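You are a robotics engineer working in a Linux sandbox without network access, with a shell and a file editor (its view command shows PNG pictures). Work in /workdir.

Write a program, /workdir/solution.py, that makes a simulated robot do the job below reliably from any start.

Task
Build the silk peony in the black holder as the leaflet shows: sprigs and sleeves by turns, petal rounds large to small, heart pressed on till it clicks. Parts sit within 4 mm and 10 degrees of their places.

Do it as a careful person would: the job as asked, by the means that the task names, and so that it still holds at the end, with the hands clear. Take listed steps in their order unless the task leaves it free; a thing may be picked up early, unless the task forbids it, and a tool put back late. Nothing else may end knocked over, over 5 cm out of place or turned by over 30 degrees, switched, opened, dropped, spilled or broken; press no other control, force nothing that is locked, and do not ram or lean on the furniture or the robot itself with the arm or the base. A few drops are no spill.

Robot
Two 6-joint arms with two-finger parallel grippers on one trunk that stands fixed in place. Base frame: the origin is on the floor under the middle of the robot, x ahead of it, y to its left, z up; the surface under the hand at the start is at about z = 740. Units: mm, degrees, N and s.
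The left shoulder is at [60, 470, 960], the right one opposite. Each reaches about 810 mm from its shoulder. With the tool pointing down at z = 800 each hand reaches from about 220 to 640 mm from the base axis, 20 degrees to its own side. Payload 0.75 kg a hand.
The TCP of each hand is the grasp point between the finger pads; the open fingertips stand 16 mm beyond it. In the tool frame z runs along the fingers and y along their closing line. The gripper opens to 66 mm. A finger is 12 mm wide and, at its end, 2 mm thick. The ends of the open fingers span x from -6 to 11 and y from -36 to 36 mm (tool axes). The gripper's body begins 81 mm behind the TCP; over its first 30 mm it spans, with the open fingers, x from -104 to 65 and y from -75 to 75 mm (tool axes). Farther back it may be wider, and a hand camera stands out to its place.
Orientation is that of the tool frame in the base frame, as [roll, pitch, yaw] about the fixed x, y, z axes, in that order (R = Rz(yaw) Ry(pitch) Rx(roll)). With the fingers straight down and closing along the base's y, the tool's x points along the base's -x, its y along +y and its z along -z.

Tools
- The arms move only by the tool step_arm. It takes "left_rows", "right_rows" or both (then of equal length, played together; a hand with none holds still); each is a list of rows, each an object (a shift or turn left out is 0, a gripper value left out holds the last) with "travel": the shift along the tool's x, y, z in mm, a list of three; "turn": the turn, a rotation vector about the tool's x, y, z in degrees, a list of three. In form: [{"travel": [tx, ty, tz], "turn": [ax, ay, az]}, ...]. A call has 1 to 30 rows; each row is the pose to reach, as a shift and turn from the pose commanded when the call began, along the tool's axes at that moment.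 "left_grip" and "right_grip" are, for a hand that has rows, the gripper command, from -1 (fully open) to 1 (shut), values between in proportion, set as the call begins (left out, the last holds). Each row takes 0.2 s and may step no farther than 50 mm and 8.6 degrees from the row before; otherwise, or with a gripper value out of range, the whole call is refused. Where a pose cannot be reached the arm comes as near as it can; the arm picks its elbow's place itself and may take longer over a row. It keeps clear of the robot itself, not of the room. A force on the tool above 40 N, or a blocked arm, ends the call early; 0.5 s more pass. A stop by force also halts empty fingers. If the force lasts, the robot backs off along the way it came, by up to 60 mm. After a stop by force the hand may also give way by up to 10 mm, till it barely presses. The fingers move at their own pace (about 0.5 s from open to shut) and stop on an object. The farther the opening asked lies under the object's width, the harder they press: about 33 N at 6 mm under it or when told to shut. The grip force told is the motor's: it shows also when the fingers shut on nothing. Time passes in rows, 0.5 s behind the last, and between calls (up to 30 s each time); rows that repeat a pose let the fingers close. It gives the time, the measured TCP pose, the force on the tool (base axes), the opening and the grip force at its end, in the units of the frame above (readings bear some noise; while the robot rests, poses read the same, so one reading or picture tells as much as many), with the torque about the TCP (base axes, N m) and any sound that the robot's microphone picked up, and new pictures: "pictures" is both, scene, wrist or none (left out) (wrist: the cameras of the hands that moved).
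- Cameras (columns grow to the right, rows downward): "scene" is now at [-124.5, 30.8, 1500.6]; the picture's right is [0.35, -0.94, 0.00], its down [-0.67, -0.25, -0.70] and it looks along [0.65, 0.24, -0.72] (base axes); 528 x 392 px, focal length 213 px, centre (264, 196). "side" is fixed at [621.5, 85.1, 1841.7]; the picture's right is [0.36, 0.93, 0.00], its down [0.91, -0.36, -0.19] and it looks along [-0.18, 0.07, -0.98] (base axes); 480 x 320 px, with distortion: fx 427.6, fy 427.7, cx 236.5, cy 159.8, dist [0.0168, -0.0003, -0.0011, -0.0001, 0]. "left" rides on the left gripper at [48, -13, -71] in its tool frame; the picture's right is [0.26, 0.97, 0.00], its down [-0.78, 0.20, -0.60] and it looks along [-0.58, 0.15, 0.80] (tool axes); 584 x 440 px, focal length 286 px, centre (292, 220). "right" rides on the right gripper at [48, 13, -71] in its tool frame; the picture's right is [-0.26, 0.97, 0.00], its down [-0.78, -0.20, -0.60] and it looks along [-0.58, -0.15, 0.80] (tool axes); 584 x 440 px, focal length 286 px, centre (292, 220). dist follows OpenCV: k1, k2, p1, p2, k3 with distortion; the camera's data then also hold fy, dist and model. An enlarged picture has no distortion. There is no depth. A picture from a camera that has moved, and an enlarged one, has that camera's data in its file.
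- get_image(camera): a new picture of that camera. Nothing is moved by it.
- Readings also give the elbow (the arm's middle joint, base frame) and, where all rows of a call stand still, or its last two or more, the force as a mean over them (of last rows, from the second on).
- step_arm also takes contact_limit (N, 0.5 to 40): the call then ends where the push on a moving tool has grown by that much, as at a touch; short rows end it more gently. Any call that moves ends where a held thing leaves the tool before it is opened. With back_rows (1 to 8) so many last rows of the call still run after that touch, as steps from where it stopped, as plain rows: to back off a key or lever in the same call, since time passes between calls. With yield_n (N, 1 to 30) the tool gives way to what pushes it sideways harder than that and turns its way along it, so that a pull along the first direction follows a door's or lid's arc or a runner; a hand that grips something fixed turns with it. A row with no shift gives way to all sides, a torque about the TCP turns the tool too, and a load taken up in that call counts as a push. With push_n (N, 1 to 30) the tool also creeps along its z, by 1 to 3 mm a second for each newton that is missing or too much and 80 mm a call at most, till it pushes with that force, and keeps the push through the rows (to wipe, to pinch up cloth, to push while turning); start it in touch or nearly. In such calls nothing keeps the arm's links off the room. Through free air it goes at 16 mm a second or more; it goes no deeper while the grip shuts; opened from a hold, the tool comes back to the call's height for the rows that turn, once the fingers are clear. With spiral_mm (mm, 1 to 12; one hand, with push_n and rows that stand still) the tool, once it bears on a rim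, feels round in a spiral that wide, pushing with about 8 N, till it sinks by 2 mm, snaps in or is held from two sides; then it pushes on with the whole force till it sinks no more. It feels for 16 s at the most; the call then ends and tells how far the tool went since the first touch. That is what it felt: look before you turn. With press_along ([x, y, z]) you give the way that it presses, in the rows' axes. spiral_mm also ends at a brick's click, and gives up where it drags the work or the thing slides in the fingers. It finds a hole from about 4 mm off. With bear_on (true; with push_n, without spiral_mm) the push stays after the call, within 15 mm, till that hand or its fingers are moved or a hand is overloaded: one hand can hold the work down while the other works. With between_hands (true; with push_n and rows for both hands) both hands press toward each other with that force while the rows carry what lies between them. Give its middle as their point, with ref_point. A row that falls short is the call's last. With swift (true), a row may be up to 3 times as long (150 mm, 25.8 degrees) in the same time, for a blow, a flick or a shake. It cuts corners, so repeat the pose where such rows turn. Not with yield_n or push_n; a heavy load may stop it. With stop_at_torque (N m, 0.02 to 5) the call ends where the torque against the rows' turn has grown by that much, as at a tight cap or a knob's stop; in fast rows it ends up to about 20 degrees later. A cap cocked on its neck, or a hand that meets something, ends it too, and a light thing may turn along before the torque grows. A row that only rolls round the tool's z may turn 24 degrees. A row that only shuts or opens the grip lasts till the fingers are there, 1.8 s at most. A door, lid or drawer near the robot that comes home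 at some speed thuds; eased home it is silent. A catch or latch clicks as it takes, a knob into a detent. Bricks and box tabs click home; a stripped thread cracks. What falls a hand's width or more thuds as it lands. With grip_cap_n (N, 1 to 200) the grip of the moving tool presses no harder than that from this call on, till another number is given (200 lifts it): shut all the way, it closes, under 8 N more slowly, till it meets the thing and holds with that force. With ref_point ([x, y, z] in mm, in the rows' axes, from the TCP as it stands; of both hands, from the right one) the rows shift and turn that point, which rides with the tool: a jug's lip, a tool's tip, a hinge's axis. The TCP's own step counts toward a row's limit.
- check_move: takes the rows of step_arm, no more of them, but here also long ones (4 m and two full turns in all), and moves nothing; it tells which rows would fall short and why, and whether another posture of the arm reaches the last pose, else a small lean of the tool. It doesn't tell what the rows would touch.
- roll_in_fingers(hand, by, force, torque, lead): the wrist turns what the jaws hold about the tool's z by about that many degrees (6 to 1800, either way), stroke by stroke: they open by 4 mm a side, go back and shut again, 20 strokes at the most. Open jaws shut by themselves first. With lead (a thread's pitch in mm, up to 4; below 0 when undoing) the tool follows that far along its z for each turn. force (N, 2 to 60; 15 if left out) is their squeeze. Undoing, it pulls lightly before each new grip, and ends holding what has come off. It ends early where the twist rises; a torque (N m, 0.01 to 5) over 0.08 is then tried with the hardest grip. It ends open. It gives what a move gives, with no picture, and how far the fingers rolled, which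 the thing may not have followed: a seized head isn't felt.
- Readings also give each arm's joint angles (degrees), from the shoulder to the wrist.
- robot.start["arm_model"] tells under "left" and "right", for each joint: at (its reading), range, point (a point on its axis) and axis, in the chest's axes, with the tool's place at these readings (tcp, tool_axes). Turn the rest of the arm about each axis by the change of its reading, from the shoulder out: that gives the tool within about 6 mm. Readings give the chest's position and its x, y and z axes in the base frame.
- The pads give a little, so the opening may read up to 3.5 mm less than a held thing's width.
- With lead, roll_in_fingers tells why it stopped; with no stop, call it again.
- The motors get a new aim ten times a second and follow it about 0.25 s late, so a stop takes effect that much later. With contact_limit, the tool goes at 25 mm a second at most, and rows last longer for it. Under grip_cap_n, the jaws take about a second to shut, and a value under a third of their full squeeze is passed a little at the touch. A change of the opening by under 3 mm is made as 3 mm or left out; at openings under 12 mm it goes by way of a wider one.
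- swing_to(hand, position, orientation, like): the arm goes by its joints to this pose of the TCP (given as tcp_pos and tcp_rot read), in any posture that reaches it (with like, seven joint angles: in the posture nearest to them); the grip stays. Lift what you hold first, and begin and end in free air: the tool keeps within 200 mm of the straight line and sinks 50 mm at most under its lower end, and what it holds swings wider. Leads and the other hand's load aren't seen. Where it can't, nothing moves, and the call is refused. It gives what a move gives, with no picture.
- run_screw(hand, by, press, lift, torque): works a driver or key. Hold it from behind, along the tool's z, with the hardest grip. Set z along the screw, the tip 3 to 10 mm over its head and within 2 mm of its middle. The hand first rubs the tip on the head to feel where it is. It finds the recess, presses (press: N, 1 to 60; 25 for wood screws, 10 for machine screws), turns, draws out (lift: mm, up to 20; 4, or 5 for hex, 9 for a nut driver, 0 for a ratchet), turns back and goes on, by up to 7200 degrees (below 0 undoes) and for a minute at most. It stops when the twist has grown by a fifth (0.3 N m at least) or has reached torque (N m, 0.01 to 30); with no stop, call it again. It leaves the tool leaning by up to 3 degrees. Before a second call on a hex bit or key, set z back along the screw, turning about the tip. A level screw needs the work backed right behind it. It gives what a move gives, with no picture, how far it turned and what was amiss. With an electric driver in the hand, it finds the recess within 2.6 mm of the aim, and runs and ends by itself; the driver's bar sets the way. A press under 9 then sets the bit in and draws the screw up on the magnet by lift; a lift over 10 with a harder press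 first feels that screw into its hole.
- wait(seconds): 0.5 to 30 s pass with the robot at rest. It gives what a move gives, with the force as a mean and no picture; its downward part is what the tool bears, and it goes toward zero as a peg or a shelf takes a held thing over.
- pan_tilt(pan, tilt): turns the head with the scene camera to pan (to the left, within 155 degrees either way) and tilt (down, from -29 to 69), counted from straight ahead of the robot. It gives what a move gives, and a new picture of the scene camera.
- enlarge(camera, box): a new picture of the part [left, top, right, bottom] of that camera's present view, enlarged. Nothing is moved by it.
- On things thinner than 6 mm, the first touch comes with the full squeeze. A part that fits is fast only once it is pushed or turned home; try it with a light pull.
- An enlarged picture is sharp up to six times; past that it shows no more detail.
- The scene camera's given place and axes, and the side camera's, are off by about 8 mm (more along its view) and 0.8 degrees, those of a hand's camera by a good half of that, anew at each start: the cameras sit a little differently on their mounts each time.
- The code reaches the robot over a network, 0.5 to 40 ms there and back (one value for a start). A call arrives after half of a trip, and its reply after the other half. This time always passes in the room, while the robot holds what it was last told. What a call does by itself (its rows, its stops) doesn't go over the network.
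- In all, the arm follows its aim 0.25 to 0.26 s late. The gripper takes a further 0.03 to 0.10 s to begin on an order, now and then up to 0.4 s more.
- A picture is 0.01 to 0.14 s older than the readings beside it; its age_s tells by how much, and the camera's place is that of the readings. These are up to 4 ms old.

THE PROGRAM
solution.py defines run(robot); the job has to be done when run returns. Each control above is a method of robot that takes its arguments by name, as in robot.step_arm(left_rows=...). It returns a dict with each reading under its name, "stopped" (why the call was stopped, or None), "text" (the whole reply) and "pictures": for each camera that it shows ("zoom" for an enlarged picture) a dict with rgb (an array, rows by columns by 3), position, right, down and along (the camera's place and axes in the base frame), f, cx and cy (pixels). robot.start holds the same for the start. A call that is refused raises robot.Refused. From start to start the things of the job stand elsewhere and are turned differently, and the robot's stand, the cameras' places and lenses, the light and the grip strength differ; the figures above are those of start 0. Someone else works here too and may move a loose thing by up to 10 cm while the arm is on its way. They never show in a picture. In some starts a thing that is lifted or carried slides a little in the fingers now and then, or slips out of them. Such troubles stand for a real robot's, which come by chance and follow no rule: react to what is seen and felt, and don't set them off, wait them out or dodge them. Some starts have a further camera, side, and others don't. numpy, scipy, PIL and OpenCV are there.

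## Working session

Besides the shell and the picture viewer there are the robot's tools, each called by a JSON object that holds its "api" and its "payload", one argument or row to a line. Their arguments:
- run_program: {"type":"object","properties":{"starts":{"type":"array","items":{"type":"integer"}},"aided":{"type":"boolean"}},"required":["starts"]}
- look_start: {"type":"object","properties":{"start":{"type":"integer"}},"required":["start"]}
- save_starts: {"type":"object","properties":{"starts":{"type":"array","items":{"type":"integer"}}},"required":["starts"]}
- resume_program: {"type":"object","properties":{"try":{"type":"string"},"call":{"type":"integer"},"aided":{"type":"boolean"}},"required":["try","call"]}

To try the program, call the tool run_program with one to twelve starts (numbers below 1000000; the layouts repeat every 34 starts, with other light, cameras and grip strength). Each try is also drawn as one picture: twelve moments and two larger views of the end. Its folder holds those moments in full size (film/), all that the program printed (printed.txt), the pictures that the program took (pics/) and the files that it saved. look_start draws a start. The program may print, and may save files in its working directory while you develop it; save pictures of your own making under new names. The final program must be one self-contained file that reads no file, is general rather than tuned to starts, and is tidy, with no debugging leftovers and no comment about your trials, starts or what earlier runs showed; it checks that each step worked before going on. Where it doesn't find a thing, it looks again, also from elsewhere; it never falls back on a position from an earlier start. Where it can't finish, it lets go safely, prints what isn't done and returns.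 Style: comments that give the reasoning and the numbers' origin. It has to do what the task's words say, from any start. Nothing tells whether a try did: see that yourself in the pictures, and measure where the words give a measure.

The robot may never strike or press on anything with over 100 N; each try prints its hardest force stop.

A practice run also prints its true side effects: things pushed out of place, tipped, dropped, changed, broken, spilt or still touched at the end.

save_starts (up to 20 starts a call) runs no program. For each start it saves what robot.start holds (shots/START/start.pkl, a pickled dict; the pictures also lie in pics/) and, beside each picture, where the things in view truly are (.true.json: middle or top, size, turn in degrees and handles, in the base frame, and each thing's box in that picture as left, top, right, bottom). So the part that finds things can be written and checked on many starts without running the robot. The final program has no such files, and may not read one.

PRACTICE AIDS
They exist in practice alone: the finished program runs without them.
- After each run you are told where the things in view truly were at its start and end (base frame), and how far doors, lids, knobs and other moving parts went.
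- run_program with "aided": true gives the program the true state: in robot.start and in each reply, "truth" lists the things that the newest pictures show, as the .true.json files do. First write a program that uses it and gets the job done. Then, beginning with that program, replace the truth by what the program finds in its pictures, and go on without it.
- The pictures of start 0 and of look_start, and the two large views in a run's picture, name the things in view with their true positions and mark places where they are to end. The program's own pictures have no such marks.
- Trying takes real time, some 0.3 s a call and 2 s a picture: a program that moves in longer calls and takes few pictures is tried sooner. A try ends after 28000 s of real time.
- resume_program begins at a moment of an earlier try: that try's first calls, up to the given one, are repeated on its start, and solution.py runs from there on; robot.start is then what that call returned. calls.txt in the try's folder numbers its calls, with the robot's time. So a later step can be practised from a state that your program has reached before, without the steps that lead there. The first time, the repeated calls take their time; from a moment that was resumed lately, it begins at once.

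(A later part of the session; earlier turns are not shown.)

```bash
cd /workdir; cat src/70_job.py
```

```text
# ----------------------------------------------------------------- the table

class Bench:
    """Seeing and moving things on the table."""

    def __init__(self, robot):
        self.link, self.robot = Link(robot), robot
        self.left, self.right = Arm(self.link, "left"), Arm(self.link, "right")
        self.arms = [self.left, self.right]
        self.scene = self.white = self.room = None
        self.parts = []                     # what stands on the table
        self.tip, self.done = None, 0       # the wire's tip, and how many of the steps are done
        self.held = None                    # arm, part and grasp
        self.setbacks = 0                   # within the present step

    def find(self, kind, width=0):
        return [part for part in self.parts if part.kind == kind and part.width == width]

    def flower(self):
        """What the stem and the parts on it take up, as in Part.discs. A sprig may point any way."""
        discs = [(self.tip, 8, TIP + 10)] if self.done else []
        for (kind, width), seat in list(zip(STEPS, SEATS))[1:self.done]:
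            _, radius, top = Part(kind, seat * UP, width=width).discs()[-1]
            discs.append((self.tip, FLOWER_RADIUS if kind == "sprig" else radius, top))
        return discs

    def heights(self, without=None):
        return self.room.heights([disc for part in self.parts if part is not without for disc in part.discs()] + self.flower())

    def other(self, arm):
        return self.right if arm is self.left else self.left

    def room_for(self, arm, heights=None):
        return clearance(arm, self.other(arm), heights or self.heights())

    def travel(self, arm, joints, heights=None):
        corners = None if joints is None else plan_path(arm.joints(), joints, self.room_for(arm, heights))
        log("travel", arm.side, joints, corners and len(corners))
        if corners is None:
            raise Trouble(f"the {arm.side} arm has no free way")
        arm.follow(corners)

    def park(self, arm):
        """Out of the scene camera's view of the table, and out of the other arm's way."""
        joints = arm.solve(np.array([290, -520 * MIRROR[arm.side], 1080.0]), lean(-10 * MIRROR[arm.side], 10))
        if self.room is None:               # the hands start far above the table
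            arm.follow([joints])
        elif abs(arm.joints() - joints).max() > 8:
            self.travel(arm, joints)

    def park_both(self):
        for arm in self.arms:
            self.park(arm)

    def scene_view(self, point, width):
        box = enlarge_box(View(self.robot.start["pictures"]["scene"], *self.scene), point, width)
        return View(self.robot.enlarge(camera="scene", box=box)["pictures"]["zoom"], *self.scene)

    def scene_views(self):
        self.park_both()
        return [self.scene_view(np.array([x, y, TABLE]), 400) for y in (-290, -20, 230, 480) for x in (370, 640)]

    def flower_outline(self):
        return cylinder(self.tip, max(radius for _, radius, _ in self.flower()) + 6, TABLE + 45, TIP + 10) if self.done else None

    def survey(self, views):
        survey = Survey(views, self.white, self.flower_outline())
        hidden = [part for part in self.parts if self.done and survey.hides(part)]      # they are taken to be still there
        self.parts, self.room = survey.parts + hidden, Room(survey)
        log("survey", [(str(p), p.top.round().tolist()) for p in self.parts], len(hidden))

    def search(self, kind, width):
        """Look for such a part with the hands' cameras, all round the holder: the flower hides some table from the head."""
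        marks = circle(at_height(self.tip, TABLE), 170, 8)
        for arm in self.arms:
            arm.set_opening(66)
            for joints in study_poses(arm, marks, 10):
                if not self.find(kind, width) and self.room_for(arm)(joints)[0] > 35:
                    self.travel(arm, joints)
                    view = arm.look()
                    view.covered = arm.covered
                    seen = Survey([view], arm.white, self.flower_outline()).parts
                    log("search", [(str(p), p.top.round().tolist()) for p in seen])
                    self.parts += [part for part in seen if (part.kind, part.width) == (kind, width)]
            self.park(arm)

    def calibrate(self):
        """The readings are degrees off. The hubs, seen from many postures and by the scene camera, tell by how much."""
        told = self.scene = told_pose(self.link.move("pan_tilt", pan=8, tilt=47)["pictures"]["scene"])
        tiles = self.scene_views()
        self.white = table_colour(tiles)
        self.survey(tiles)
        studies = []
        for arm in self.arms:
            views = []
            for joints in study_poses(arm, [part.top for part in self.parts if part.kind in ("round", "holder", "sprig")], 14):
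                self.travel(arm, joints)
                views.append(arm.look())
            self.park(arm)
            arm.covered, arm.corners = find_fingers(arm, views)
            for view in views:
                view.covered = arm.covered
            arm.white = table_colour(views)
            studies.append((views, arm.white))
        # First only the rounds and the holder, which cannot be mistaken for each other; then every hole, close to its place.
        for window, kinds in ((60, ("round", "holder")), (9, ("round", "holder", "sprig", "calyx", "sleeve"))):
            parts = [part for part in self.parts if part.kind in kinds]
            sightings = [[(number, pixel - view.centre, view.focal, view.joints) for view in views for number, part in enumerate(parts)
                          if views is tiles or norm(view.place - part.top) < 450
                          if (pixel := find_hole(view, white, part, 9 if views is tiles else window)) is not None]
                         for views, white in studies + [(tiles, self.white)]]
            if min(map(len, sightings)) < 8:
                raise Trouble("too few hubs were seen to calibrate the arms")
            values, miss = adjust(self.arms, told, parts, sightings)
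            self.scene = told[0] + values[36:39], turn(values[39:42]) @ told[1]
            for arm, errors, (views, _) in zip(self.arms, values[:36].reshape(2, 18), studies):
                arm.errors = errors
                for view in views:
                    view.place, view.axes = arm.camera(view.joints)
            for view in tiles:
                view.place, view.axes = self.scene
            self.survey(tiles)
        log("calibrated", miss, list(map(len, sightings)), values[:42])
        for part, top in zip(parts, values[42:].reshape(-1, 3)):
            twin = min(self.find(part.kind, part.width), key=lambda other: norm(other.top - top))
            if norm(twin.top - top) < 14:
                twin.top = top

    def fits(self, arm, grasp, heights, elbow):
        """Whether the arm gets to the grasp and out again, its elbow bent by that much at least, touching nothing."""
        joints = arm.solve(grasp.tcp, grasp.axes)
        return (joints is not None and joints[2] > elbow
                and (grasp.tcp - HAND * grasp.axes[:, 2])[0] > 258      # check_move refuses low wrists nearer than 250
                and heights.gap(grasp.tcp + finger_points(grasp.opening + 1) @ grasp.axes.T, exact=True) > 0.5
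                and heights.gap(arm_points(arm, joints, BODY))[0] > 8
                and arm.solve(grasp.tcp + 45 * UP - 8 * arm.outward(grasp.tcp), grasp.axes) is not None)

    def grasps(self, arm, part, heights, elbows=(36, 22)):
        """The ways in which the arm can take the part, best first."""
        out = azimuth_of(arm.outward(part.top))
        if part.lying():                  # leaning back, so that a quarter turn forward sets it upright
            halves = (0, 180) if part.kind == "sleeve" else (0,)
            options = [(abs(tilt + 30) / 10, azimuth_of(part.axis) + half, tilt) for half in halves for tilt in (-30, -15, 0, 15, 30)]
        else:
            yaws = [(0, out + swing) for swing in range(-180, 180, 15)]
            if part.kind == "sprig":        # the fingers must come down between the leaves
                yaws = [(abs(skew) / 12, part.yaw + half + skew) for half in (0, 180) for skew in range(-40, 41, 10)]
            options = [(cost + abs(tilt - 18) / 8, yaw, tilt) for cost, yaw in yaws for tilt in (-25, -12, 0, 10, 18, 24, 30, 34, 37, 40, 43)
                       if tilt <= STEEPEST.get(part.width, 90)]
        random = np.random.default_rng(self.setbacks)       # what has failed is not tried in just the same way again
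        options.sort(key=lambda option: option[0] + abs(wrap(option[1] - out)) / 45 + min(self.setbacks, 1) * random.uniform())
        if reach(arm.side, part.top) < SPAN:
            for elbow, (_, yaw, tilt) in itertools.product(elbows, options):
                if self.fits(arm, grasp := Grasp(part, yaw, tilt), heights, elbow):
                    yield grasp

    def come_down(self, arm, offset, point, axes, tolerance):
        """Ever shorter steps, all downward and outward: joints that never reverse keep their lag, so the last is exact."""
        out, pushes = arm.outward(point), []
        for height in (28, 18, 11, 6, 3, 1, 0, 0, 0, 0):
            goal = point + height * (UP - 0.2 * out)
            goal[2] = min(goal[2], arm.point(offset)[2])
            arm.approach(offset, goal, axes if height > 10 else None, pace=4)
            miss = point - arm.point(offset)
            pushes.append(arm.value("wrist_force")[2])
            if height < 4 and miss[2] > -0.8 and norm(miss[:2]) < tolerance + max(miss[2], 0) / 3:      # each correction lets it sag
                break
            if height < 15 and pushes[-1] > np.median(pushes[:3]) + 6:       # more than friction: it rests on something
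                break
        log("down", miss, turn_of(arm.pose()[1] @ axes.T), np.array(pushes))
        return miss

    def inspect(self, arm, part, views):
        """Set the part's place, and how a small one lies, by close pictures from two sides."""
        top, axis, miss = None, UP, np.inf
        if part.kind in PROFILE:
            top, axis, miss = fit_outline(views, arm.white, part)
            log("outline", part, top, axis, miss)
        if miss > 0.45 and not part.lying():        # no outline of its own, or one that merges with a neighbour's
            pixels = [match_hole(view, arm.white, part, 18, part.top) for view in views]
            if all(pixel is not None for pixel in pixels):
                (top, miss), axis = triangulate(views, pixels), UP
        if miss > 1:
            raise Trouble(f"the {part} is not where it was")
        log("inspect", part, top, top - part.top, miss)
        # The depth is the least sure, but the table, the 8 mm pin board and the stem's rest are level and of known height.
        level = None
        if axis[2] > 0.99:
            axis, level = UP, TABLE + HUB_HEIGHT[part.kind] + 8 * (top[2] > TABLE + HUB_HEIGHT[part.kind] + 4)
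        elif abs(axis[2]) < 0.25 and part.kind == "stem":
            axis, level = heading(azimuth_of(axis)), STEM_REST if top[2] > STEM_REST - 6 else TABLE + 5.5
        elif abs(axis[2]) < 0.14 and part.kind == "sleeve":
            axis, level = heading(azimuth_of(axis)), TABLE + 5.5 + 8 * (top[2] > TABLE + 9.5)
        if level and top[2] < level + (10 if part.kind == "stem" else 3.5):
            top = views[-1].on_level(views[-1].pixel(top), level)
        part.top, part.axis = top, axis

    def first_look(self, arm, part, grasp, heights):
        """A posture above the grasp and to its side, so that this view and the one from just above it give the depth."""
        hand = np.r_[BODY, finger_points(grasp.opening)]
        needed = np.concatenate([circle(part.top - part.axis * HUB_HEIGHT[part.kind] * share, 14, 8) for share in (0, 0.5, 1)])
        for aside, up, back in itertools.product((50, -50, 30, -30, 0), (100, 70), (25, 0, 50, -25, 75)):
            joints = arm.solve(grasp.tcp + up * UP - back * heading(grasp.yaw) + aside * grasp.axes[:, 1], grasp.axes)
            if joints is not None and arm.sees(joints, needed) and heights.gap(arm_points(arm, joints, hand))[0] > 20:
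                return joints
        return arm.solve(grasp.tcp + 45 * UP - 8 * arm.outward(part.top), grasp.axes)

    def take(self, arm, part, grasp):
        """Look at the part closely, grip it and lift it. False if it lies otherwise than the grasp was meant for."""
        self.park(self.other(arm))
        heights, out = self.heights(), arm.outward(part.top)
        arm.set_opening(grasp.opening)
        self.travel(arm, self.first_look(arm, part, grasp, heights), heights)
        middle, width = part.top - part.axis * HUB_HEIGHT[part.kind] / 2, 50 + 1.4 * HUB_HEIGHT[part.kind]
        views = [arm.look(middle, width + 20)]
        arm.approach(grasp.offset, grasp.point + 42 * UP - 8 * out, grasp.axes)
        views.append(arm.look(middle, width))
        axis = part.axis
        self.inspect(arm, part, views)
        if abs(axis @ part.axis) < 0.7:
            return False
        grasp = Grasp(part, azimuth_of(part.axis * np.sign(part.axis @ heading(grasp.yaw))) if part.lying() else grasp.yaw, grasp.tilt)
        self.come_down(arm, grasp.offset, grasp.point, grasp.axes, min((grasp.opening - grasp.width) / 6, 1.8))
        arm.set_opening(0, grip_cap_n=grasp.force)
        # The fingers have centred it; along their other axes it sits where it stood.
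        tcp, axes = arm.pose()
        grasp.up = unit(axes.T @ grasp.axes @ grasp.up * [1, 0, 1])
        grasp.foot = axes.T @ (grasp.tcp + grasp.axes @ grasp.foot - tcp) * [1, 0, 1]
        log("gripped", part, arm.opening(), grasp.yaw, grasp.tilt, grasp.up, grasp.foot)
        if not -4 < arm.opening() - grasp.width < 2:
            raise Trouble(f"the {part} was not gripped")
        self.parts.remove(part)
        self.held = arm, part, grasp
        arm.load = (np.concatenate([circle(at_height(middle, z), radius, 12) for middle, radius, top in part.discs()[::2]
                                    for z in (top, grasp.point[2] - 4)]) - tcp) @ axes
        arm.leave(75 * UP - 12 * out)
        if not self.holds():
            raise Trouble(f"the {part} did not stay in the fingers")
        return True

    def holds(self):
        return self.held is not None and self.held[0].opening() > self.held[2].width - 5

    def let_go(self, away):
        arm, _, grasp = self.held
        arm.set_opening(grasp.opening)
        self.held, arm.load = None, arm.load[:0]
        arm.leave(away)

    def free_place(self, arm, part, grasp, wanted, passing):
        """The part as it would stand on the handiest bare spot that is wanted, and the yaw of the hand that puts it there.

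        The spot is in the left hand's reach if the part is passing, else outside the shared patch."""
        chart, heights = self.room.chart, self.heights()
        room = cv2.distanceTransform(np.uint8(self.room.spare & (heights.exact == TABLE)), cv2.DIST_L2, 5)
        spots = chart.points[::9, ::9].reshape(-1, 3) * [1, 1, 0] + TABLE * UP
        far = np.maximum(reach(arm.side, spots), reach("left", spots) * passing)
        usable = (far < SPAN - 10) & (passing | ~shared(spots)) & (room[chart.index(spots)] > 20)
        spots, far = spots[usable], far[usable]
        cost = norm(spots - part.top) / 3 + 2 * np.maximum(0, far - 560) + 6 * np.maximum(0, 45 - room[chart.index(spots)])
        options, refused = [], []
        for swing in range(-180, 180, 15):
            askew = abs(wrap(grasp.yaw + swing - azimuth_of((spots - SHOULDER[arm.side]).T)))
            free = np.all([room[chart.index(spots + middle)] > radius + 6 for middle, radius, _ in part.moved(0 * UP, swing).discs()], 0)
            options += [(cost[k] + askew[k], k, swing) for k in np.flatnonzero(free & (askew < (181 if part.lying() else 80)))]
        for _, k, swing in sorted(options):
            moved, turned = part.moved(spots[k], swing), swing * (part.kind == "sprig" or part.lying())
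            if any(turned == other and norm(spots[k] - spot) < 20 for spot, other in refused):
                continue
            if self.fits(arm, Grasp(moved, grasp.yaw + swing, grasp.tilt), heights, 32):
                if wanted(moved):
                    return moved, grasp.yaw + swing
                refused.append((spots[k], turned))
        return None

    def put(self, moved, yaw):
        """Set the held part down in that place."""
        arm, part, grasp = self.held
        goal, out = Grasp(moved, yaw, grasp.tilt), arm.outward(moved.top)
        axes = goal.axes if moved.lying() else grasp.upright(yaw)
        point = goal.tcp + goal.axes @ goal.foot
        self.travel(arm, arm.solve(point + 45 * UP - 8 * out - axes @ grasp.foot, axes))
        self.come_down(arm, grasp.foot, point, axes, 4)
        part.top, part.yaw, part.axis = moved.top, moved.yaw, moved.axis
        self.parts.append(part)
        self.let_go(75 * UP - 12 * out)

    def relocation(self, part, wanted, arms=None, passing=True):
        """Arm, grasp, place and yaw that bring the part to a free place that is wanted; None if none of the arms can."""
        for arm in arms or sorted(self.arms, key=lambda arm: reach(arm.side, part.top)):
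            least = -90
            for grasp in itertools.islice(self.grasps(arm, part, self.heights(part)), 100):
                if grasp.tilt > least:          # only a hand that leans more gets farther
                    if place := self.free_place(arm, part, grasp, wanted, passing):
                        return arm, grasp, *place
                    least = grasp.tilt + 8
        return None

    def relocate(self, part, *wishes):
        """False if there is no way. True if the part was moved, or was found to lie otherwise than was thought."""
        if plan := self.relocation(part, *wishes):
            arm, grasp, moved, yaw = plan
            log("relocate", part, arm.side, part.top, moved.top, yaw)
            if self.take(arm, part, grasp):
                self.put(moved, yaw)
        return plan is not None

    def draw_near(self, part):
        """Bring a round whose hub is out of reach 45 mm closer, by the nearest petal. False if neither hand can."""
        heights, radius = self.heights(part), part.width / 2
        for arm, aside, tilt in itertools.product(sorted(self.arms, key=lambda arm: reach(arm.side, part.top)), (0, 25, -25, 45, -45), (25, 35, 45)):
            # One finger goes inside the cup and one outside, 9 mm down its wall, which slopes like the hand.
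            yaw = azimuth_of(arm.outward(part.top))
            way, grasp = -heading(yaw + aside), Grasp(part, yaw, tilt)
            grasp.axes, grasp.opening = lean(yaw, tilt) @ turn([0, 0, 90 * MIRROR[arm.side]]), 24
            point = at_height(part.top - heading(yaw) * (radius - 4), TABLE + max(CUP_HEIGHT[part.width] - 9, 9))
            grasp.tcp = point - grasp.axes @ PAD
            place = np.concatenate([circle(part.top + way * along, radius + 3) for along in (30, 45)])
            if self.fits(arm, grasp, heights, 22) and (heights.exact[heights.chart.index(place)] == TABLE).all():
                log("draw", part, arm.side, part.top, aside, tilt)
                self.park(self.other(arm))
                arm.set_opening(grasp.opening)
                self.travel(arm, arm.solve(grasp.tcp + 45 * UP + 8 * way, grasp.axes))
                self.come_down(arm, PAD, point, grasp.axes, 2)
                arm.look(part.top, 110)
                arm.set_opening(0, grip_cap_n=8)
                log("pinched", arm.opening(), arm.value("grip_force"), arm.value("wrist_force"))
                arm.look(part.top, 110)
                for along in (20, 45, 45):
                    miss = arm.approach(PAD, point + along * way + 2 * UP, pace=5)
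                    log("drawn", miss, arm.point(PAD), arm.value("wrist_force"), arm.opening())
                arm.look(part.top + 45 * way, 110)
                arm.set_opening(grasp.opening)
                arm.look(part.top + 45 * way, 110)
                arm.leave(60 * UP + 30 * way)
                self.survey(self.scene_views())
                return True
        return False
```

```bash
cd /workdir; cat src/10_base.py src/20_arm.py src/dev_head.py dev/f1.py tools/b2.sh
```

```text
import copy
import itertools
import re

import cv2
import numpy as np
from scipy import ndimage
from scipy.optimize import least_squares
from scipy.spatial import cKDTree
from scipy.spatial.transform import Rotation

TABLE = 740.0
UP = np.array([0.0, 0.0, 1.0])


class Trouble(Exception):
    """A step that could not be done; the text says which and why."""


# ------------------------------------------------------------------ geometry

def turn(vector):
    """Rotation matrix (or matrices) of a rotation vector in degrees."""
    return Rotation.from_rotvec(np.array(vector, float), degrees=True).as_matrix()


def turn_of(matrix):
    return Rotation.from_matrix(matrix).as_rotvec(degrees=True)


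def norm(vector):
    return np.linalg.norm(vector, axis=-1)


def unit(vector):
    return np.asarray(vector, float) / norm(vector)[..., None]


def heading(azimuth):
    return np.array([np.cos(np.radians(azimuth)), np.sin(np.radians(azimuth)), 0.0])


def azimuth_of(vector):
    return np.degrees(np.arctan2(vector[1], vector[0]))


def wrap(angle, period=360.0):
    return (angle + period / 2) % period - period / 2


def at_height(point, z):
    return np.array([point[0], point[1], z], float)


def lean(yaw, tilt):
    """Tool axes with the fingers down and leaning toward the azimuth yaw, the hand camera behind them."""
    return turn([0, 0, yaw]) @ turn([0, -tilt, 0]) @ np.diag([-1.0, 1.0, -1.0])


# ---------------------------------------------------------------- kinematics
# Link lengths and joint ranges are those of robot.start["arm_model"]; the third of its seven joints is locked.

SHOULDER = {"left": np.array([60.0, 470.0, 960.0]), "right": np.array([60.0, -470.0, 960.0])}
MIRROR = {"left": -1.0, "right": 1.0}
UPPER_ARM = np.array([60.0, 0.0, 300.0])
FOREARM, HAND = 300.0, 200.0
FLANGE = np.array([[0, 0, 1.0], [0, 1, 0], [-1, 0, 0]])
# The elbow is straight at 11 degrees; 22 costs only 3 mm of reach and leaves room to correct.
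JOINT_LOW = np.array([-165.0, -95.0, 22.0, -160.0, -100.0, -160.0])
JOINT_HIGH = np.array([165.0, 67.0, 160.0, 160.0, 120.0, 160.0])


def about(axis, angle):
    """Rotation matrices about a coordinate axis, for an array of angles."""
    cos, sin = np.cos(np.radians(angle)), np.sin(np.radians(angle))
    i, j = (axis + 1) % 3, (axis + 2) % 3
    matrix = np.zeros(np.shape(angle) + (3, 3))
    matrix[..., axis, axis] = 1
    matrix[..., i, i] = matrix[..., j, j] = cos
    matrix[..., i, j], matrix[..., j, i] = -sin, sin
    return matrix


def forward(side, joints):
    """TCP, tool axes, wrist and elbow for one set of joint angles or for an array of them."""
    q, mirror = np.moveaxis(np.asarray(joints, float), -1, 0), MIRROR[side]
    axes = about(2, mirror * q[0]) @ about(1, q[1])
    elbow = SHOULDER[side] + axes @ UPPER_ARM
    axes = axes @ about(1, q[2] - 90)
    wrist = elbow + FOREARM * axes[..., 0]
    axes = axes @ about(0, mirror * q[3]) @ about(1, q[4]) @ about(0, mirror * q[5])
    return wrist + HAND * axes[..., 0], axes @ FLANGE, wrist, elbow


def inverse(side, tcp, axes, near=None):
    """Joint angles, elbow up; the wrist is bent down unless near asks otherwise. Too far gives a straight elbow."""
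    mirror, upper = MIRROR[side], norm(UPPER_ARM)
    wrist = tcp - HAND * axes[:, 2] - SHOULDER[side]
    waist = azimuth_of(wrist)
    bend = np.arccos(np.clip((wrist @ wrist - upper ** 2 - FOREARM ** 2) / (2 * upper * FOREARM), -1, 1))
    kink = np.arctan2(UPPER_ARM[0], UPPER_ARM[2])
    inner = np.arctan2(FOREARM * np.sin(bend), upper + FOREARM * np.cos(bend))
    shoulder = np.degrees(np.arctan2(norm(wrist[:2]), wrist[2]) - inner - kink)
    elbow = np.degrees(bend + kink)
    rest = (about(2, waist) @ about(1, shoulder + elbow - 90)).T @ axes @ FLANGE.T
    roll, pitch, spin = np.degrees([np.arctan2(rest[1, 0], -rest[2, 0]), np.arccos(np.clip(rest[0, 0], -1, 1)),
                                    np.arctan2(rest[0, 1], rest[0, 2])])
    plain = np.array([mirror * waist, shoulder, elbow, mirror * roll, pitch, mirror * spin])
    flipped = np.r_[plain[:3], wrap(plain[3] + 180), -pitch, wrap(plain[5] + 180)]
    if near is not None and norm(flipped - near) < norm(plain - near):
        return flipped
    return plain


# ------------------------------------------------------------------ pictures

class View:
    """A picture with the best known place of its camera."""

    def __init__(self, picture, place, axes):
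        self.covered, self.joints = None, 0     # of a hand's camera: mask of the fingers, and the arm's joint angles
        self.rgb, self.focal = picture["rgb"], picture["f"]
        self.centre = np.array([picture["cx"], picture["cy"]]) - 0.5     # pixel middles count from 0
        self.place, self.axes = place, axes
        self.size = np.array(self.rgb.shape[1::-1])

    def depth(self, points):
        return (points - self.place) @ self.axes[:, 2]

    def pixel(self, points):
        local = (np.asarray(points, float) - self.place) @ self.axes
        return self.centre + self.focal * local[..., :2] / np.maximum(local[..., 2:], 1.0)

    def ray(self, pixel):
        flat = (np.asarray(pixel, float) - self.centre) / self.focal
        return unit(np.concatenate([flat, np.ones_like(flat[..., :1])], -1) @ self.axes.T)

    def on_level(self, pixel, z):
        ray = self.ray(pixel)
        return self.place + ray * ((z - self.place[2]) / ray[..., 2:])

    def clear(self, pixel):
        return 1 if self.covered is None else 1 - cv2.remap(self.covered.astype(np.uint8), pixel, None, cv2.INTER_NEAREST)

    def shows(self, points, margin=0):
        pixel = self.pixel(points)
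        return ((pixel >= margin) & (pixel <= self.size - 1 - margin)).all(-1)


def told_pose(picture):
    axes = np.array([picture["right"], picture["down"], picture["along"]], float).T
    return np.array(picture["position"], float), Rotation.from_matrix(axes).as_matrix()


def enlarge_box(view, point, width):
    """A box of the picture's own shape round point, about width mm wide there; six times is the sharp limit."""
    half = view.size / 2 * np.clip(width * view.focal / view.depth(point) / view.size[0], 1 / 6, 1)
    middle = np.clip(view.pixel(point), half, view.size - half)
    return [int(round(v)) for v in np.r_[middle - half, middle + half]]


# ---------------------------------------------------------------------- arms

def true_chain(side, joints, errors):
    """forward() with the arm's errors: six joint offsets, then the shift and the turn of its foot."""
    tcp, axes, wrist, elbow = forward(side, joints + errors[:6])
    foot, shoulder = turn(errors[9:12]), SHOULDER[side]
    tcp, wrist, elbow = ((point - shoulder) @ foot.T + shoulder + errors[6:9] for point in (tcp, wrist, elbow))
    return tcp, foot @ axes, wrist, elbow


class Link:
    """The robot, its last reply that had readings, and whether a click has been heard."""

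    def __init__(self, robot):
        self.robot, self.reply, self.clicked = robot, robot.start, False

    def move(self, control, **arguments):
        self.reply = getattr(self.robot, control)(**arguments)
        self.clicked |= bool(re.search("heard:.*(snap|click)", self.reply["text"]))
        return self.reply


class Arm:
    """One arm. Poses in and out are true ones; errors (see calibrate) leads from the readings to them."""

    def __init__(self, link, side):
        self.link, self.robot, self.side = link, link.robot, side
        self.errors = np.zeros(18)          # 12 for true_chain, then the shift and turn of the camera on the hand
        self.command = self.read()          # rows count from the commanded pose, so it is followed here
        self.load = np.zeros((0, 3))        # points on what the hand holds, in tool axes
        self.white = self.covered = self.corners = None     # see calibrate
        tcp, axes = self.command
        place, camera = told_pose(self.robot.start["pictures"][side])
        self.mount = axes.T @ (place - tcp), axes.T @ camera

    def value(self, name):
        return self.link.reply[f"{self.side}_{name}"]

    def read(self):
        angles = Rotation.from_euler("xyz", self.value("tcp_rot"), degrees=True)
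        return np.array(self.value("tcp_pos"), float), angles.as_matrix()

    def joints(self, pose=None):
        """Joint angles of a read pose, which is told more finely than the angles are."""
        return inverse(self.side, *(pose or self.read()), np.delete(self.value("joint angles"), 2))

    def pose(self):
        return true_chain(self.side, self.joints(), self.errors)[:2]

    def point(self, offset):
        tcp, axes = self.pose()
        return tcp + axes @ offset

    def outward(self, point):
        return heading(azimuth_of(point - SHOULDER[self.side]))

    def opening(self):
        return self.value("gripper_width")

    def solve(self, tcp, axes):
        """The joint readings for a true pose; None if it is out of reach or the wrist would be nearly straight."""
        foot, shoulder = turn(self.errors[9:12]), SHOULDER[self.side]
        tcp = foot.T @ (tcp - self.errors[6:9] - shoulder) + shoulder
        joints = inverse(self.side, tcp, foot.T @ axes) - self.errors[:6]
        return joints if (joints > JOINT_LOW).all() and (joints < JOINT_HIGH).all() and joints[4] > 12 else None

    def camera_on_hand(self, errors):
        return self.mount[0] + errors[12:15], turn(errors[15:18]) @ self.mount[1]

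    def camera(self, joints, errors=None):
        errors = self.errors if errors is None else errors
        (tcp, axes), (place, turned) = true_chain(self.side, joints, errors)[:2], self.camera_on_hand(errors)
        return tcp + axes @ place, axes @ turned

    def sees(self, joints, points):
        """Whether the camera would show all the points in that posture, none behind a finger."""
        picture, fingers = self.robot.start["pictures"][self.side], finger_points(self.opening())
        view, hand = View(picture, *self.camera(joints)), View(picture, *self.camera_on_hand(self.errors))
        outlines = [cv2.convexHull(hand.pixel(fingers[way * fingers[:, 1] > 0]).astype(np.float32)) for way in (-1, 1)]
        return view.shows(points).all() and all(cv2.pointPolygonTest(outline, pixel.tolist(), True) < -2
                                                for outline in outlines for pixel in view.pixel(points))

    def view(self, picture):
        place, camera = told_pose(picture)
        axes = camera @ self.mount[1].T
        joints = self.joints((place - axes @ self.mount[0], axes))
        view = View(picture, *self.camera(joints))
        view.joints = joints
        return view

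    def look(self, point=None, width=None):
        """A new picture of the hand's camera; with point and width, enlarged to that many mm round the point."""
        if point is None:
            return self.view(self.robot.get_image(camera=self.side)["pictures"][self.side])
        whole = View(self.robot.start["pictures"][self.side], *self.camera(self.joints()))
        return self.view(self.robot.enlarge(camera=self.side, box=enlarge_box(whole, point, width))["pictures"]["zoom"])

    def play(self, poses, grip=None, **options):
        """Command these read poses, one a row."""
        for first in range(0, len(poses), 30):
            (tcp, axes), rows = self.command, poses[first:first + 30]
            options[f"{self.side}_rows"] = [{"travel": (axes.T @ (p - tcp)).tolist(), "turn": turn_of(axes.T @ a).tolist()} for p, a in rows]
            if grip is not None:
                options[f"{self.side}_grip"] = grip
            reply = self.link.move("step_arm", **options)
            short = re.search(r"out of reach[^:]*: row ([\d, ]+)", reply["text"])
            if short: log("SHORT", len(rows), re.search(r"out of reach.*", reply["text"])[0])
            if reply["stopped"] or short and str(len(rows)) in re.findall(r"\d+", short[1]):
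                self.command = self.read()
                raise Trouble(f"the {self.side} arm stopped short: {reply['stopped'] or 'out of reach'}")
            self.command = rows[-1]

    def settle(self):
        """After a stop the commanded pose is known only roughly; a move to an absolute pose makes it exact again."""
        tcp, axes = self.read()
        self.link.move("swing_to", hand=self.side, position=(tcp + 5 * UP).tolist(), orientation=self.value("tcp_rot"),
                       like=self.value("joint angles"))
        self.command = tcp + 5 * UP, axes

    def follow(self, corners, pace=40):
        """Go straight in joint space through the corners, at most pace mm and 7 degrees a row, easing in and out."""
        corners = np.array([self.joints(self.command), *corners])
        fine = np.concatenate([np.linspace(a, b, 40) for a, b in zip(corners, corners[1:])])
        tcp, axes = forward(self.side, fine)[:2]
        steps = np.maximum(norm(np.diff(tcp, axis=0)) / pace, norm(turn_of(axes[:-1].transpose(0, 2, 1) @ axes[1:])) / 7)
        along = np.r_[0, np.cumsum(steps)]
        speeds = np.r_[0.3, 0.6, np.ones(int(max(0, np.ceil(along[-1] - 1.9)))), 0.6, 0.3, 0.1]
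        marks = np.cumsum(speeds) / speeds.sum() * along[-1]
        rows = np.stack([np.interp(marks, along, column) for column in fine.T], -1)
        self.play(list(zip(*forward(self.side, rows)[:2])))

    def shift(self, travel, rotation=(0, 0, 0), pace=10, **options):
        """Move the command by a shift and a turn (base axes), never to where the elbow would be straight."""
        tcp, axes = self.command
        travel, rotation = np.asarray(travel, float), np.asarray(rotation, float)
        count = int(max(1, np.ceil(norm(travel) / pace), np.ceil(norm(rotation) / 5)))
        poses = []
        for part in np.arange(1, count + 1) / count:
            place, turned = tcp + travel * part, turn(rotation * part) @ axes
            wrist = place - HAND * turned[:, 2] - SHOULDER[self.side]
            poses.append((place - unit(wrist) * max(0, norm(wrist) - 605), turned))
        self.play(poses, **options)

    def leave(self, travel):
        """Move by travel from where the tool is, whatever lead the command has built up."""
        self.shift(travel + (self.read()[0] - self.command[0]) * UP, pace=14)

    def set_opening(self, width, **options):
        self.play([self.command], grip=1 - width / 33, **options)

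    def approach(self, offset, point, axes=None, **options):
        """Shift the command by what the tool point offset still lacks to point; the joints' lag carries over."""
        tcp, now = self.pose()
        axes = now if axes is None else axes
        self.shift(point - tcp - axes @ offset, turn_of(axes @ now.T), **options)
        return point - self.point(offset)


import pickle, time, traceback
np.set_printoptions(precision=2, suppress=True, linewidth=220)
class Rec:
    n=0; t=0
    def __init__(s,robot): s.r=robot; s.start=robot.start; s.Refused=robot.Refused; dump('start',pack(robot.start))
    def __getattr__(s,name):
        def call(**k):
            r=getattr(s.r,name)(**k); Rec.n+=1; Rec.t=r.get('time',Rec.t)
            if 'heard' in r.get('text',''): log('HEARD',[l for l in r['text'].split('\n') if 'heard' in l])
            dump(name,Rec.n,{a:b for a,b in k.items() if 'rows' not in a},pack(r)); return r
        return call
def log(*a):
    with open('log.txt','a') as f: f.write(f'{Rec.n} {Rec.t:.0f}s '+' '.join(str(x) for x in a)+'\n')
def pack(r):
    r=dict(r)
    r['pictures']={k:dict(v,rgb=cv2.imencode('.png',v['rgb'])[1].tobytes()) for k,v in r.get('pictures',{}).items()}
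    return r
def dump(tag,*a):
    with open('data.pkl','ab') as f: pickle.dump((tag,)+a,f)
_view=Arm.view
def view(self,picture):
    v=_view(self,picture); dump('view',Rec.n,self.side,v.place,v.axes,self.white); return v
Arm.view=view
def guarded(f,robot):
    try: f(Rec(robot))
    except Exception: log(traceback.format_exc()[-900:])
main=run
def print(*a): log('PRINT',*a)
def run(robot): guarded(main,robot)
cd /workdir; cat src/[0-9]*.py src/dev_head.py "$@" > solution.py; python3 -m py_compile solution.py
```

```bash
cd /workdir; cat src/30_survey.py src/35_close.py
```

```text
# ------------------------------------------------------------------ the kit
# Sizes in mm, measured on the parts. Every part but the heart has a 5 mm hole through its hub.

CUP_HEIGHT = {122: 13, 112: 23, 98: 28, 84: 29, 70: 27, 56: 23, 42: 19}                 # by the round's width
CUP_RED = {122: 0.06, 112: 0.21, 98: 0.41, 84: 0.67, 70: 1.1, 56: 1.44, 42: 1.2}        # Colours.red near its hub
HUB_HEIGHT = {"round": 7.5, "sprig": 8.5, "sleeve": 22, "calyx": 12, "stamen": 7, "heart": 16, "holder": 40, "stem": 62}
HUB_RADIUS = {"round": 6.5, "sprig": 6.5, "sleeve": 5.5, "calyx": 6.5, "stamen": 6.5, "heart": 6, "stem": 5.5}
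STEM_REST, TIP = TABLE + 17, TABLE + 246        # heights of the stem on its rest, and of its tip once it stands

# The leaflet's steps, as kind and width, and the height of the topmost hub after each. The stem's thick foot ends at 72 mm.
STEPS = ([("stem", 0)] + [("sprig", 0), ("sleeve", 0)] * 3 + [("calyx", 0)] + [("round", width) for width in CUP_HEIGHT]
         + [("stamen", 0), ("heart", 0)])
SEATS = TABLE + 72 + np.cumsum([0] + [HUB_HEIGHT[kind] for kind, _ in STEPS[1:]])


class Part:
    """A thing on the table. top is the upper middle of its hub, yaw the direction of its length."""

    def __init__(self, kind, top, yaw=0.0, width=0):
        self.kind, self.top, self.yaw, self.width = kind, np.array(top, float), yaw, width
        self.axis = UP

    def __str__(self):
        return f"{self.width} mm petal round" if self.width else self.kind

    def lying(self):
        return self.axis[2] < 0.7

    def moved(self, spot, swing):
        """The same part on a spot of the table, turned by swing; lying as it lay, or else upright."""
        part = Part(self.kind, spot + UP * HUB_HEIGHT[self.kind], self.yaw + swing, self.width)
        if self.lying():
            part.axis = turn([0, 0, swing]) @ self.axis
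            part.top = spot + UP * HUB_RADIUS[self.kind] + part.axis * HUB_HEIGHT[self.kind]
        return part

    def discs(self):
        """What it takes up, as upright cylinders: middle, radius and height of the top."""
        top = self.top
        if self.kind == "round":
            return [(top, self.width / 2, top[2] - HUB_HEIGHT["round"] + CUP_HEIGHT[self.width])]
        if self.kind == "sprig":
            return [(top, 6.5, top[2])] + [(top + way * along * heading(self.yaw), radius, top[2] + 3) for way in (-1, 1)
                                          for along, radius in ((11, 3), (17, 6), (26, 12), (38, 16), (50, 13), (62, 7))]
        if self.kind == "holder":
            return [(top, 30, top[2]), (top, 50, TABLE + 14)]
        radius, height = {"sleeve": (5.5, 0), "calyx": (16, 0), "stamen": (11, 9), "heart": (8, 0), "stem": (6, 174)}[self.kind]
        if self.lying():
            return [(top - self.axis * along, radius, top[2] + radius) for along in range(-height, HUB_HEIGHT[self.kind], 4)]
        return [(top, radius, top[2] + height)]


# ------------------------------------------------------------------- colours

class Colours:
    """Logarithmic brightness and colour ratios against the table's own colour, which takes out the light's cast."""

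    # Hue (the angle of blue/green over red/green) from, to, and least strength of each material.
    KINDS = {"green": (-155, -116, 0.25), "lime": (-116, -92, 0.17), "gold": (-92, -65, 0.42),
             "wood": (-65, -35, 0.2), "pink": (-5, 72, 0.045)}

    def __init__(self, rgb, white, blur=1.0):
        level = np.log((cv2.GaussianBlur(rgb.astype(np.float32), (0, 0), blur) + 6) / (white + 6)).astype(np.float32)
        self.light = level[..., 1]
        self.red, self.blue = level[..., 0] - level[..., 1], level[..., 2] - level[..., 1]
        self.hue, self.strength = np.degrees(np.arctan2(self.blue, self.red)), np.hypot(self.red, self.blue)

    def __getitem__(self, kind):
        low, high, strength = self.KINDS[kind]
        return (self.hue > low) & (self.hue < high) & (self.strength > strength)


def disc(radius, inner=-1.0):
    """A disc or ring with soft edges; radii in pixels."""
    span = np.arange(-np.ceil(radius), np.ceil(radius) + 1)
    distance = np.hypot(span[:, None], span)
    return (np.clip(radius + 0.5 - distance, 0, 1) * np.clip(distance + 0.5 - inner, 0, 1)).astype(np.float32)


def mean_over(image, kernel):
    return cv2.filter2D(image.astype(np.float32), -1, kernel / kernel.sum(), borderType=cv2.BORDER_REPLICATE)


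def grown(mask, radius):
    return cv2.distanceTransform((~mask).astype(np.uint8), cv2.DIST_L2, 5) <= radius


def peaks(score, least, apart):
    """Row and column of the local maxima above least, best first."""
    found = []
    cells = np.argwhere((score > least) & (score == ndimage.maximum_filter(score, 3)))
    for cell in sorted(cells, key=lambda c: -score[tuple(c)]):
        if all(norm(cell - other) > apart for other in found):
            found.append(cell)
    return found


def blobs(mask, least):
    """The cells of each connected patch of at least so many, largest first."""
    labels = ndimage.label(mask, np.ones((3, 3)))[0]
    found = [np.column_stack(cells) for cells in ndimage.value_indices(labels, ignore_value=0).values()]
    return sorted((cells for cells in found if len(cells) >= least), key=len, reverse=True)


class Chart:
    """A level plane as a grid, rows along x and columns along y, on which pictures are seen from straight above."""

    def __init__(self, low, high, z, step=1.0):
        self.low, self.step = at_height(low, z), step
        x, y = np.meshgrid(np.arange(low[0], high[0], step), np.arange(low[1], high[1], step), indexing="ij")
        self.points, self.shape = np.stack([x, y, np.full(x.shape, z)], -1), x.shape

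    def point(self, cell):
        return self.low + self.step * np.r_[cell, 0]

    def cell(self, points):
        return (np.asarray(points)[..., :2] - self.low[:2]) / self.step

    def index(self, points):
        return tuple(np.moveaxis(np.clip(np.rint(self.cell(points)), 0, np.array(self.shape) - 1).astype(int), -1, 0))

    def draw(self, views):
        """The pictures, which share one eye, blended; and where there is any."""
        total, weights = np.zeros(self.shape + (3,), np.float32), np.zeros(self.shape, np.float32)
        for view in views:
            pixel = view.pixel(self.points).astype(np.float32)
            weight = np.clip(np.minimum(pixel, view.size - 1 - pixel).min(-1), 0, 30) * view.clear(pixel)
            total += cv2.remap(view.rgb.astype(np.float32), pixel, None, cv2.INTER_LINEAR) * weight[..., None]
            weights += weight
        return total / np.maximum(weights, 1e-6)[..., None], weights > 0

    def outline(self, points, eye=None):
        """Mask of the convex outline of points in space, as it appears from eye, or from straight above."""
        if eye is not None:
            points = eye + (points - eye) * (self.low[2] - eye[2]) / np.minimum(points[:, 2:] - eye[2], -10)
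        corners = cv2.convexHull(np.rint(self.cell(points)[:, ::-1] * 16).astype(np.int32))
        return cv2.fillConvexPoly(np.zeros(self.shape, np.uint8), corners, 1, shift=4) > 0


def circle(middle, radius, count=24):
    angles = np.arange(count) * 2 * np.pi / count
    return middle + radius * np.column_stack([np.cos(angles), np.sin(angles), np.zeros(count)])


def cylinder(middle, radius, low, high):
    return np.r_[circle(at_height(middle, low), radius), circle(at_height(middle, high), radius)]


# -------------------------------------------------------------------- survey

class Survey:
    """The parts that the pictures of one eye show, found by colour and shape on a 1 mm chart of the table."""

    def __init__(self, views, white, flower=None):
        self.chart = chart = Chart((190, -480), (890, 680), TABLE + 7)
        self.eye = views[0].place
        rgb, self.seen = chart.draw(views)
        self.colours = colours = Colours(rgb, white)
        if flower is not None:
            self.seen &= ~chart.outline(flower, self.eye)
        # The leaflets show flowers too. They, and the wall, are bright and bluer than the table.
        paper = self.seen & (colours.blue - colours.red > 0.075) & (colours.strength < 0.25) & (colours.light > -0.45)
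        self.paper = np.zeros(chart.shape, bool)
        for cells in blobs(~grown(~paper, 1), 5000):
            self.paper[tuple(cells.T)] = True
        self.paper = ndimage.binary_fill_holes(~grown(~grown(self.paper, 25), 22))
        self.open = self.seen & ~self.paper
        self.green = colours["green"] & self.open
        self.parts = []
        for find in (self.find_rounds, self.find_holder, self.find_sprigs, self.find_stem, self.find_small):
            self.parts += find()

    def point(self, cell, z):
        """The point at height z that appears in this cell."""
        way = self.chart.point(cell) - self.eye
        return self.eye + way * (z - self.eye[2]) / way[2]

    def hides(self, part):
        """Whether a part that was not found would be out of sight, or partly so, where it last stood."""
        outline = self.chart.outline(cylinder(part.top, 20, TABLE, part.top[2]), self.eye)
        found = any(other.kind == part.kind and norm(other.top - part.top) < 25 for other in self.parts)
        return not found and not self.seen[outline].all()

    def find_rounds(self):
        """Pale green hubs in pink. The width is taken across the line of sight, where the cup's height does not add."""
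        colours, chart, rounds = self.colours, self.chart, []
        around = mean_over(colours["pink"], disc(18, 12))
        score = mean_over(colours["lime"] | colours["green"], disc(6.5)) * (around > 0.6) * self.open
        for cell in peaks(score, 0.3, 25):
            top = self.point(cell, TABLE + HUB_HEIGHT["round"])
            pink = np.median(colours.red[chart.index(circle(top, 16))])
            away = azimuth_of(top - self.eye)
            cup = ndimage.label(~grown(~grown(colours.red > min(0.5 * pink, 0.45), 2), 2))[0]
            cells = np.argwhere(cup == np.bincount(cup[chart.index(circle(top, 16))], minlength=2)[1:].argmax() + 1) - cell
            along, across = cells @ heading(away)[:2], cells @ heading(away + 90)[:2]
            across = across[abs(along - 10) < 16]
            if len(across):
                width = 2 * min(-across.min(), across.max()) if abs(across.min() + across.max()) > 20 else np.ptp(across)
                width = min(CUP_RED, key=lambda w: abs(w + 2 - width) / 10 + abs(np.log((abs(pink) + 0.1) / (CUP_RED[w] + 0.1))) / 0.2)
                rounds.append(Part("round", top, width=width))
        return rounds

    def find_holder(self):
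        """The brass ring in black."""
        colours = self.colours
        black = (colours.light < -0.8) & (colours.strength < 0.25)
        score = mean_over(colours["gold"], disc(11.5, 6)) * (mean_over(black, disc(28, 16)) > 0.7) * self.open
        return [Part("holder", self.point(cell, TABLE + 40)) for cell in peaks(score, 0.25, 50)[:1]]

    def find_sprigs(self):
        """Two leaves, about 60 by 30 mm each, that stand out from what is round them."""
        shape = np.zeros((161, 161), np.uint8)
        for column in (42, 118):
            cv2.ellipse(shape, (column, 80), (29, 13), 0, 0, 360, 1, -1)
        kernel = shape / shape.sum()
        band = grown(shape > 0, 11) & ~grown(shape > 0, 5)
        kernel = (kernel - 0.7 * band / band.sum()).astype(np.float32)
        yaws = np.arange(0, 180, 4.0)
        kernels = [ndimage.rotate(kernel, yaw - 90, reshape=False, order=1) for yaw in yaws]
        scores = np.array([cv2.filter2D(self.green.astype(np.float32), -1, turned) for turned in kernels])
        sprigs = []
        for row, column in peaks(scores.max(0), 0.62, 24):
            best = scores[:, row, column].argmax()
            if (np.pad(self.green, 80)[row:row + 161, column:column + 161] * kernels[best]).sum() > 0.6:    # leaves not yet taken
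                sprigs.append(Part("sprig", self.point((row, column), TABLE + 7) + 1.5 * UP, yaws[best]))
                for middle, radius, top in sprigs[-1].discs():
                    self.green &= ~self.chart.outline(cylinder(middle, radius + 4, TABLE, top), self.eye)
        return sprigs

    def find_stem(self):
        """The one long green thing. Its thick foot counts as its hub."""
        thin = self.open & (self.colours.red < -0.1) & (self.colours.blue < -0.1) & grown(self.green, 12)
        for cells in blobs(grown(thin, 4), 1500):
            way = np.linalg.svd(cells - cells.mean(0), full_matrices=False)[2][0]
            along = cells @ way
            if np.ptp(along) > 170 and (cells @ [way[1], -way[0]]).std() < 7:
                if along.mean() < (along.min() + along.max()) / 2:
                    way, along = -way, -along
                end = self.point(cells.mean(0) + way * (along.max() - 4 - along.mean()), STEM_REST)
                stem = Part("stem", end - np.r_[way, 0] * HUB_HEIGHT["stem"])
                stem.axis = -np.r_[way, 0]
                for middle, radius, top in stem.discs():
                    self.green &= ~self.chart.outline(cylinder(middle, radius + 3, top - 12, top), self.eye)
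                return [stem]
        return []

    def find_small(self):
        colours, found = self.colours, []
        free = self.open & ~grown(colours["pink"] & (colours.strength > 0.15), 3)
        for part in self.parts:
            if part.kind in ("round", "holder"):
                free &= ~self.chart.outline(cylinder(part.top, 16, TABLE, part.top[2]), self.eye)
        for kind, mask in (("stamen", colours["gold"]), ("heart", colours["lime"] & (colours.strength > 0.4))):
            score = mean_over(mask & free, disc(9))
            for cell in peaks(score, 0.35, 30)[:1]:
                found.append(Part(kind, at_height(self.point(cell, TABLE + 10), TABLE + HUB_HEIGHT[kind])))
                self.green &= ~self.chart.outline(circle(self.chart.point(cell), 10))
        for cells in blobs(~grown(~(self.green & free), 1), 70):
            kind = "calyx" if np.linalg.svd(cells - cells.mean(0), compute_uv=False)[1] / np.sqrt(len(cells)) > 4.6 else "sleeve"
            height = HUB_HEIGHT[kind]
            found.append(Part(kind, at_height(self.point(cells.mean(0), TABLE + height / 2), TABLE + height)))
        return found


# ------------------------------------------------------------ close pictures

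def summit(score, cell, span):
    """The middle of the peak at cell, to a fraction of a cell."""
    near = score[cell[0] - span:cell[0] + span + 1, cell[1] - span:cell[1] + span + 1]
    return np.array(cell) - span + ndimage.center_of_mass(np.maximum(near - 0.9 * near.max(), 0))


def match_hole(view, white, part, window, middle):
    """Pixel of a dark spot in a ring of the part's colour, within window mm of middle; None if there is none.

    The picture is drawn onto the hub's level face, where the hole is round again."""
    step = 0.25 if window < 15 else 0.4
    chart = Chart(middle - window - 18, middle + window + 18, middle[2], step)
    rgb, seen = chart.draw([view])
    colours = Colours(rgb, white, 0.3 / step)
    hole, rim = (6, 10.5) if part.kind == "holder" else (2.5, 5.2)
    ring = disc(rim / step, (hole + 0.5) / step)
    dark = mean_over(colours.light, disc((hole - 0.2) / step))
    score = mean_over(colours.light, ring) - dark
    red, blue = mean_over(colours.red, ring), mean_over(colours.blue, ring)
    if part.kind == "round":
        cup = mean_over(colours.red, disc(17 / step, 12 / step))
        fits = (blue < -0.08) & (red < cup - 0.04)
        if view.place[2] > middle[2] + 30:      # from above the cup lies all round it, and its colour tells the rounds apart
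            fits &= abs(np.log((abs(cup) + 0.2) / (CUP_RED[part.width] + 0.2))) < 0.3
    elif part.kind in ("holder", "stamen"):
        fits = (blue < (-0.3 if part.kind == "stamen" else -0.12)) & (red > 0)      # glare pales the brass
    else:
        fits = (blue < -0.2) & (red < (0.05 if part.kind == "heart" else -0.15))
    # An edge or a shadow is dark on one side only; a hole is darker than every side of its ring.
    smooth, reach = cv2.GaussianBlur(colours.light, (0, 0), 0.7 / step), (hole + rim) / 2 / step
    least = np.min([ndimage.shift(smooth, way[:2], order=0, mode="nearest") for way in circle(0, reach, 8)], 0) - dark
    fits &= (least > 0.08) & ~grown(~seen, rim / step) & (norm(chart.points - middle) < window)
    if not fits.any():
        return None
    cell = np.unravel_index(np.where(fits, score + least, 0).argmax(), chart.shape)
    return view.pixel(chart.point(summit(score, cell, int(1.5 / step))))


def find_hole(view, white, part, window):
    """Pixel of the hole in the top of a standing part; None unless the view looks well down on it."""
    if view.shows(part.top) and unit(part.top - view.place)[2] < -0.6:
        return match_hole(view, white, part, window, part.top)
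    return None


# The ends that are found by their outline: radius at each height, counted from the end.
ENDS = {"wire": ((1.1, 0), (2.1, -2.5), (2.1, -4)), "stem": ((4.5, 0), (5.5, 2), (5.5, 8)),
        "stamen": ((6.5, 0), (6.5, 5)), "heart": ((6, 0), (6, 6))}


def find_end(view, white, kind, end, window):
    """Pixel of such an end, which is upright: its outline must be filled with its colour, and have none round it."""
    step, sight, length = 0.1, end - view.place, abs(ENDS[kind][-1][1])
    span, across = np.arange(-window - 10, window + 10, step), unit(np.cross(sight, UP))
    points = end + span[:, None, None] * UP + span[:, None] * across
    colours = Colours(cv2.remap(view.rgb, view.pixel(points).astype(np.float32), None, cv2.INTER_LINEAR), white, 1.5)
    if kind in ("stamen", "heart"):
        tint = (colours["gold"] | colours["lime"]) & (colours.strength > 0.4)
    else:
        tint = np.clip(np.minimum(-colours.red, -colours.blue) / 0.15, 0, 1)
    squash = np.array([1, sight[2] / norm(sight[:2])])      # how a level circle appears on this upright plane
    outline = np.concatenate([circle(0, radius)[:, :2] * squash + [0, height] for radius, height in ENDS[kind]])
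    rod = cv2.fillConvexPoly(np.zeros((161, 161), np.uint8), cv2.convexHull(np.rint(80 + outline / step).astype(np.int32)), 1) > 0
    near = abs(np.arange(-80, 81) * step)[:, None] < length
    score = mean_over(tint, np.float32(rod & near)) - mean_over(tint, np.float32(grown(rod, 1.5 / step) & ~rod & near))
    cell = np.unravel_index(np.where(norm(points - end) < window, score, 0).argmax(), score.shape)
    if score[cell] < 0.35:
        return None
    return view.pixel(end + (span[0] + step * summit(score, cell, 5)) @ np.array([UP, across]))


def triangulate(views, pixels):
    """The point that the views show in these pixels, and how far it is from the farthest of their rays."""
    places, rays = np.array([view.place for view in views]), np.array([view.ray(pixel) for view, pixel in zip(views, pixels)])
    across = np.eye(3) - np.einsum("ki,kj->kij", rays, rays)
    point = np.linalg.solve(across.sum(0), np.einsum("kij,kj->i", across, places))
    return point, norm(np.einsum("kij,kj->ki", across, point - places)).max()


# Outlines of the small parts: radius at each height.
PROFILE = {"sleeve": ((5.5, 0), (5.5, 22)), "stem": ((4.5, 0), (5.5, 2), (5.5, 60), (4.5, 62)), "stamen": ((6.5, 0), (11.2, 14.5), (10.4, 15.8)),
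           "heart": ((6, 0), (8.2, 11), (8.2, 13.4), (5.8, 15.6), (3, 16.6), (0, 17))}


def fit_outline(views, white, part):
    """Top and axis of a small part, however it lies, from its outline in several views; and the mean miss in mm."""
    shape = np.concatenate([circle(UP * (height - HUB_HEIGHT[part.kind] / 2), radius) for radius, height in PROFILE[part.kind]])
    middle, ways, reaches, centres = part.top - part.axis * HUB_HEIGHT[part.kind] / 2, circle(0, 1)[:, :2], [], []
    for view in views:
        colours, scale = Colours(view.rgb, white, 1.5), view.focal / view.depth(middle)
        mask = {"stamen": colours["gold"], "heart": colours["lime"] & (colours.strength > 0.4)}.get(part.kind, colours["green"])
        mask = ~grown(~grown(mask, 0.7 * scale), 0.7 * scale)
        if part.kind == "stem":         # without its wire
            mask &= grown(~grown(~mask, 3.5 * scale), 5 * scale)
        patches = [cells[:, ::-1] for cells in blobs(mask, 50 * scale ** 2)]
        if not patches:
            return None, None, np.inf
        pixels = min(patches, key=lambda pixels: norm(pixels.mean(0) - view.pixel(middle)))
        reaches.append((pixels @ ways.T).max(0))
        centres.append(pixels.mean(0))
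    middle = triangulate(views, centres)[0]

    def misses(values):
        points = values[:3] + shape @ turn([*values[3:], 0]).T
        return np.concatenate([((view.pixel(points) @ ways.T).max(0) - reach) * view.depth(middle) / view.focal
                               for view, reach in zip(views, reaches)])

    fits = [least_squares(misses, np.r_[middle, start[:2]], loss="soft_l1", f_scale=0.4, x_scale=[1, 1, 1, 5, 5], ftol=1e-3)
            for start in [np.ones(2), np.array([178, 1]), *circle(0, 90, 6)]]
    best = min(fits, key=lambda fit: fit.cost)
    axis = turn([*best.x[3:], 0])[:, 2]
    if part.kind in ("sleeve", "stem") and axis @ (part.axis + 0.1 * UP) < 0:       # their ends are alike
        axis = -axis
    return best.x[:3] + axis * HUB_HEIGHT[part.kind] / 2, axis, abs(best.fun).mean()
```

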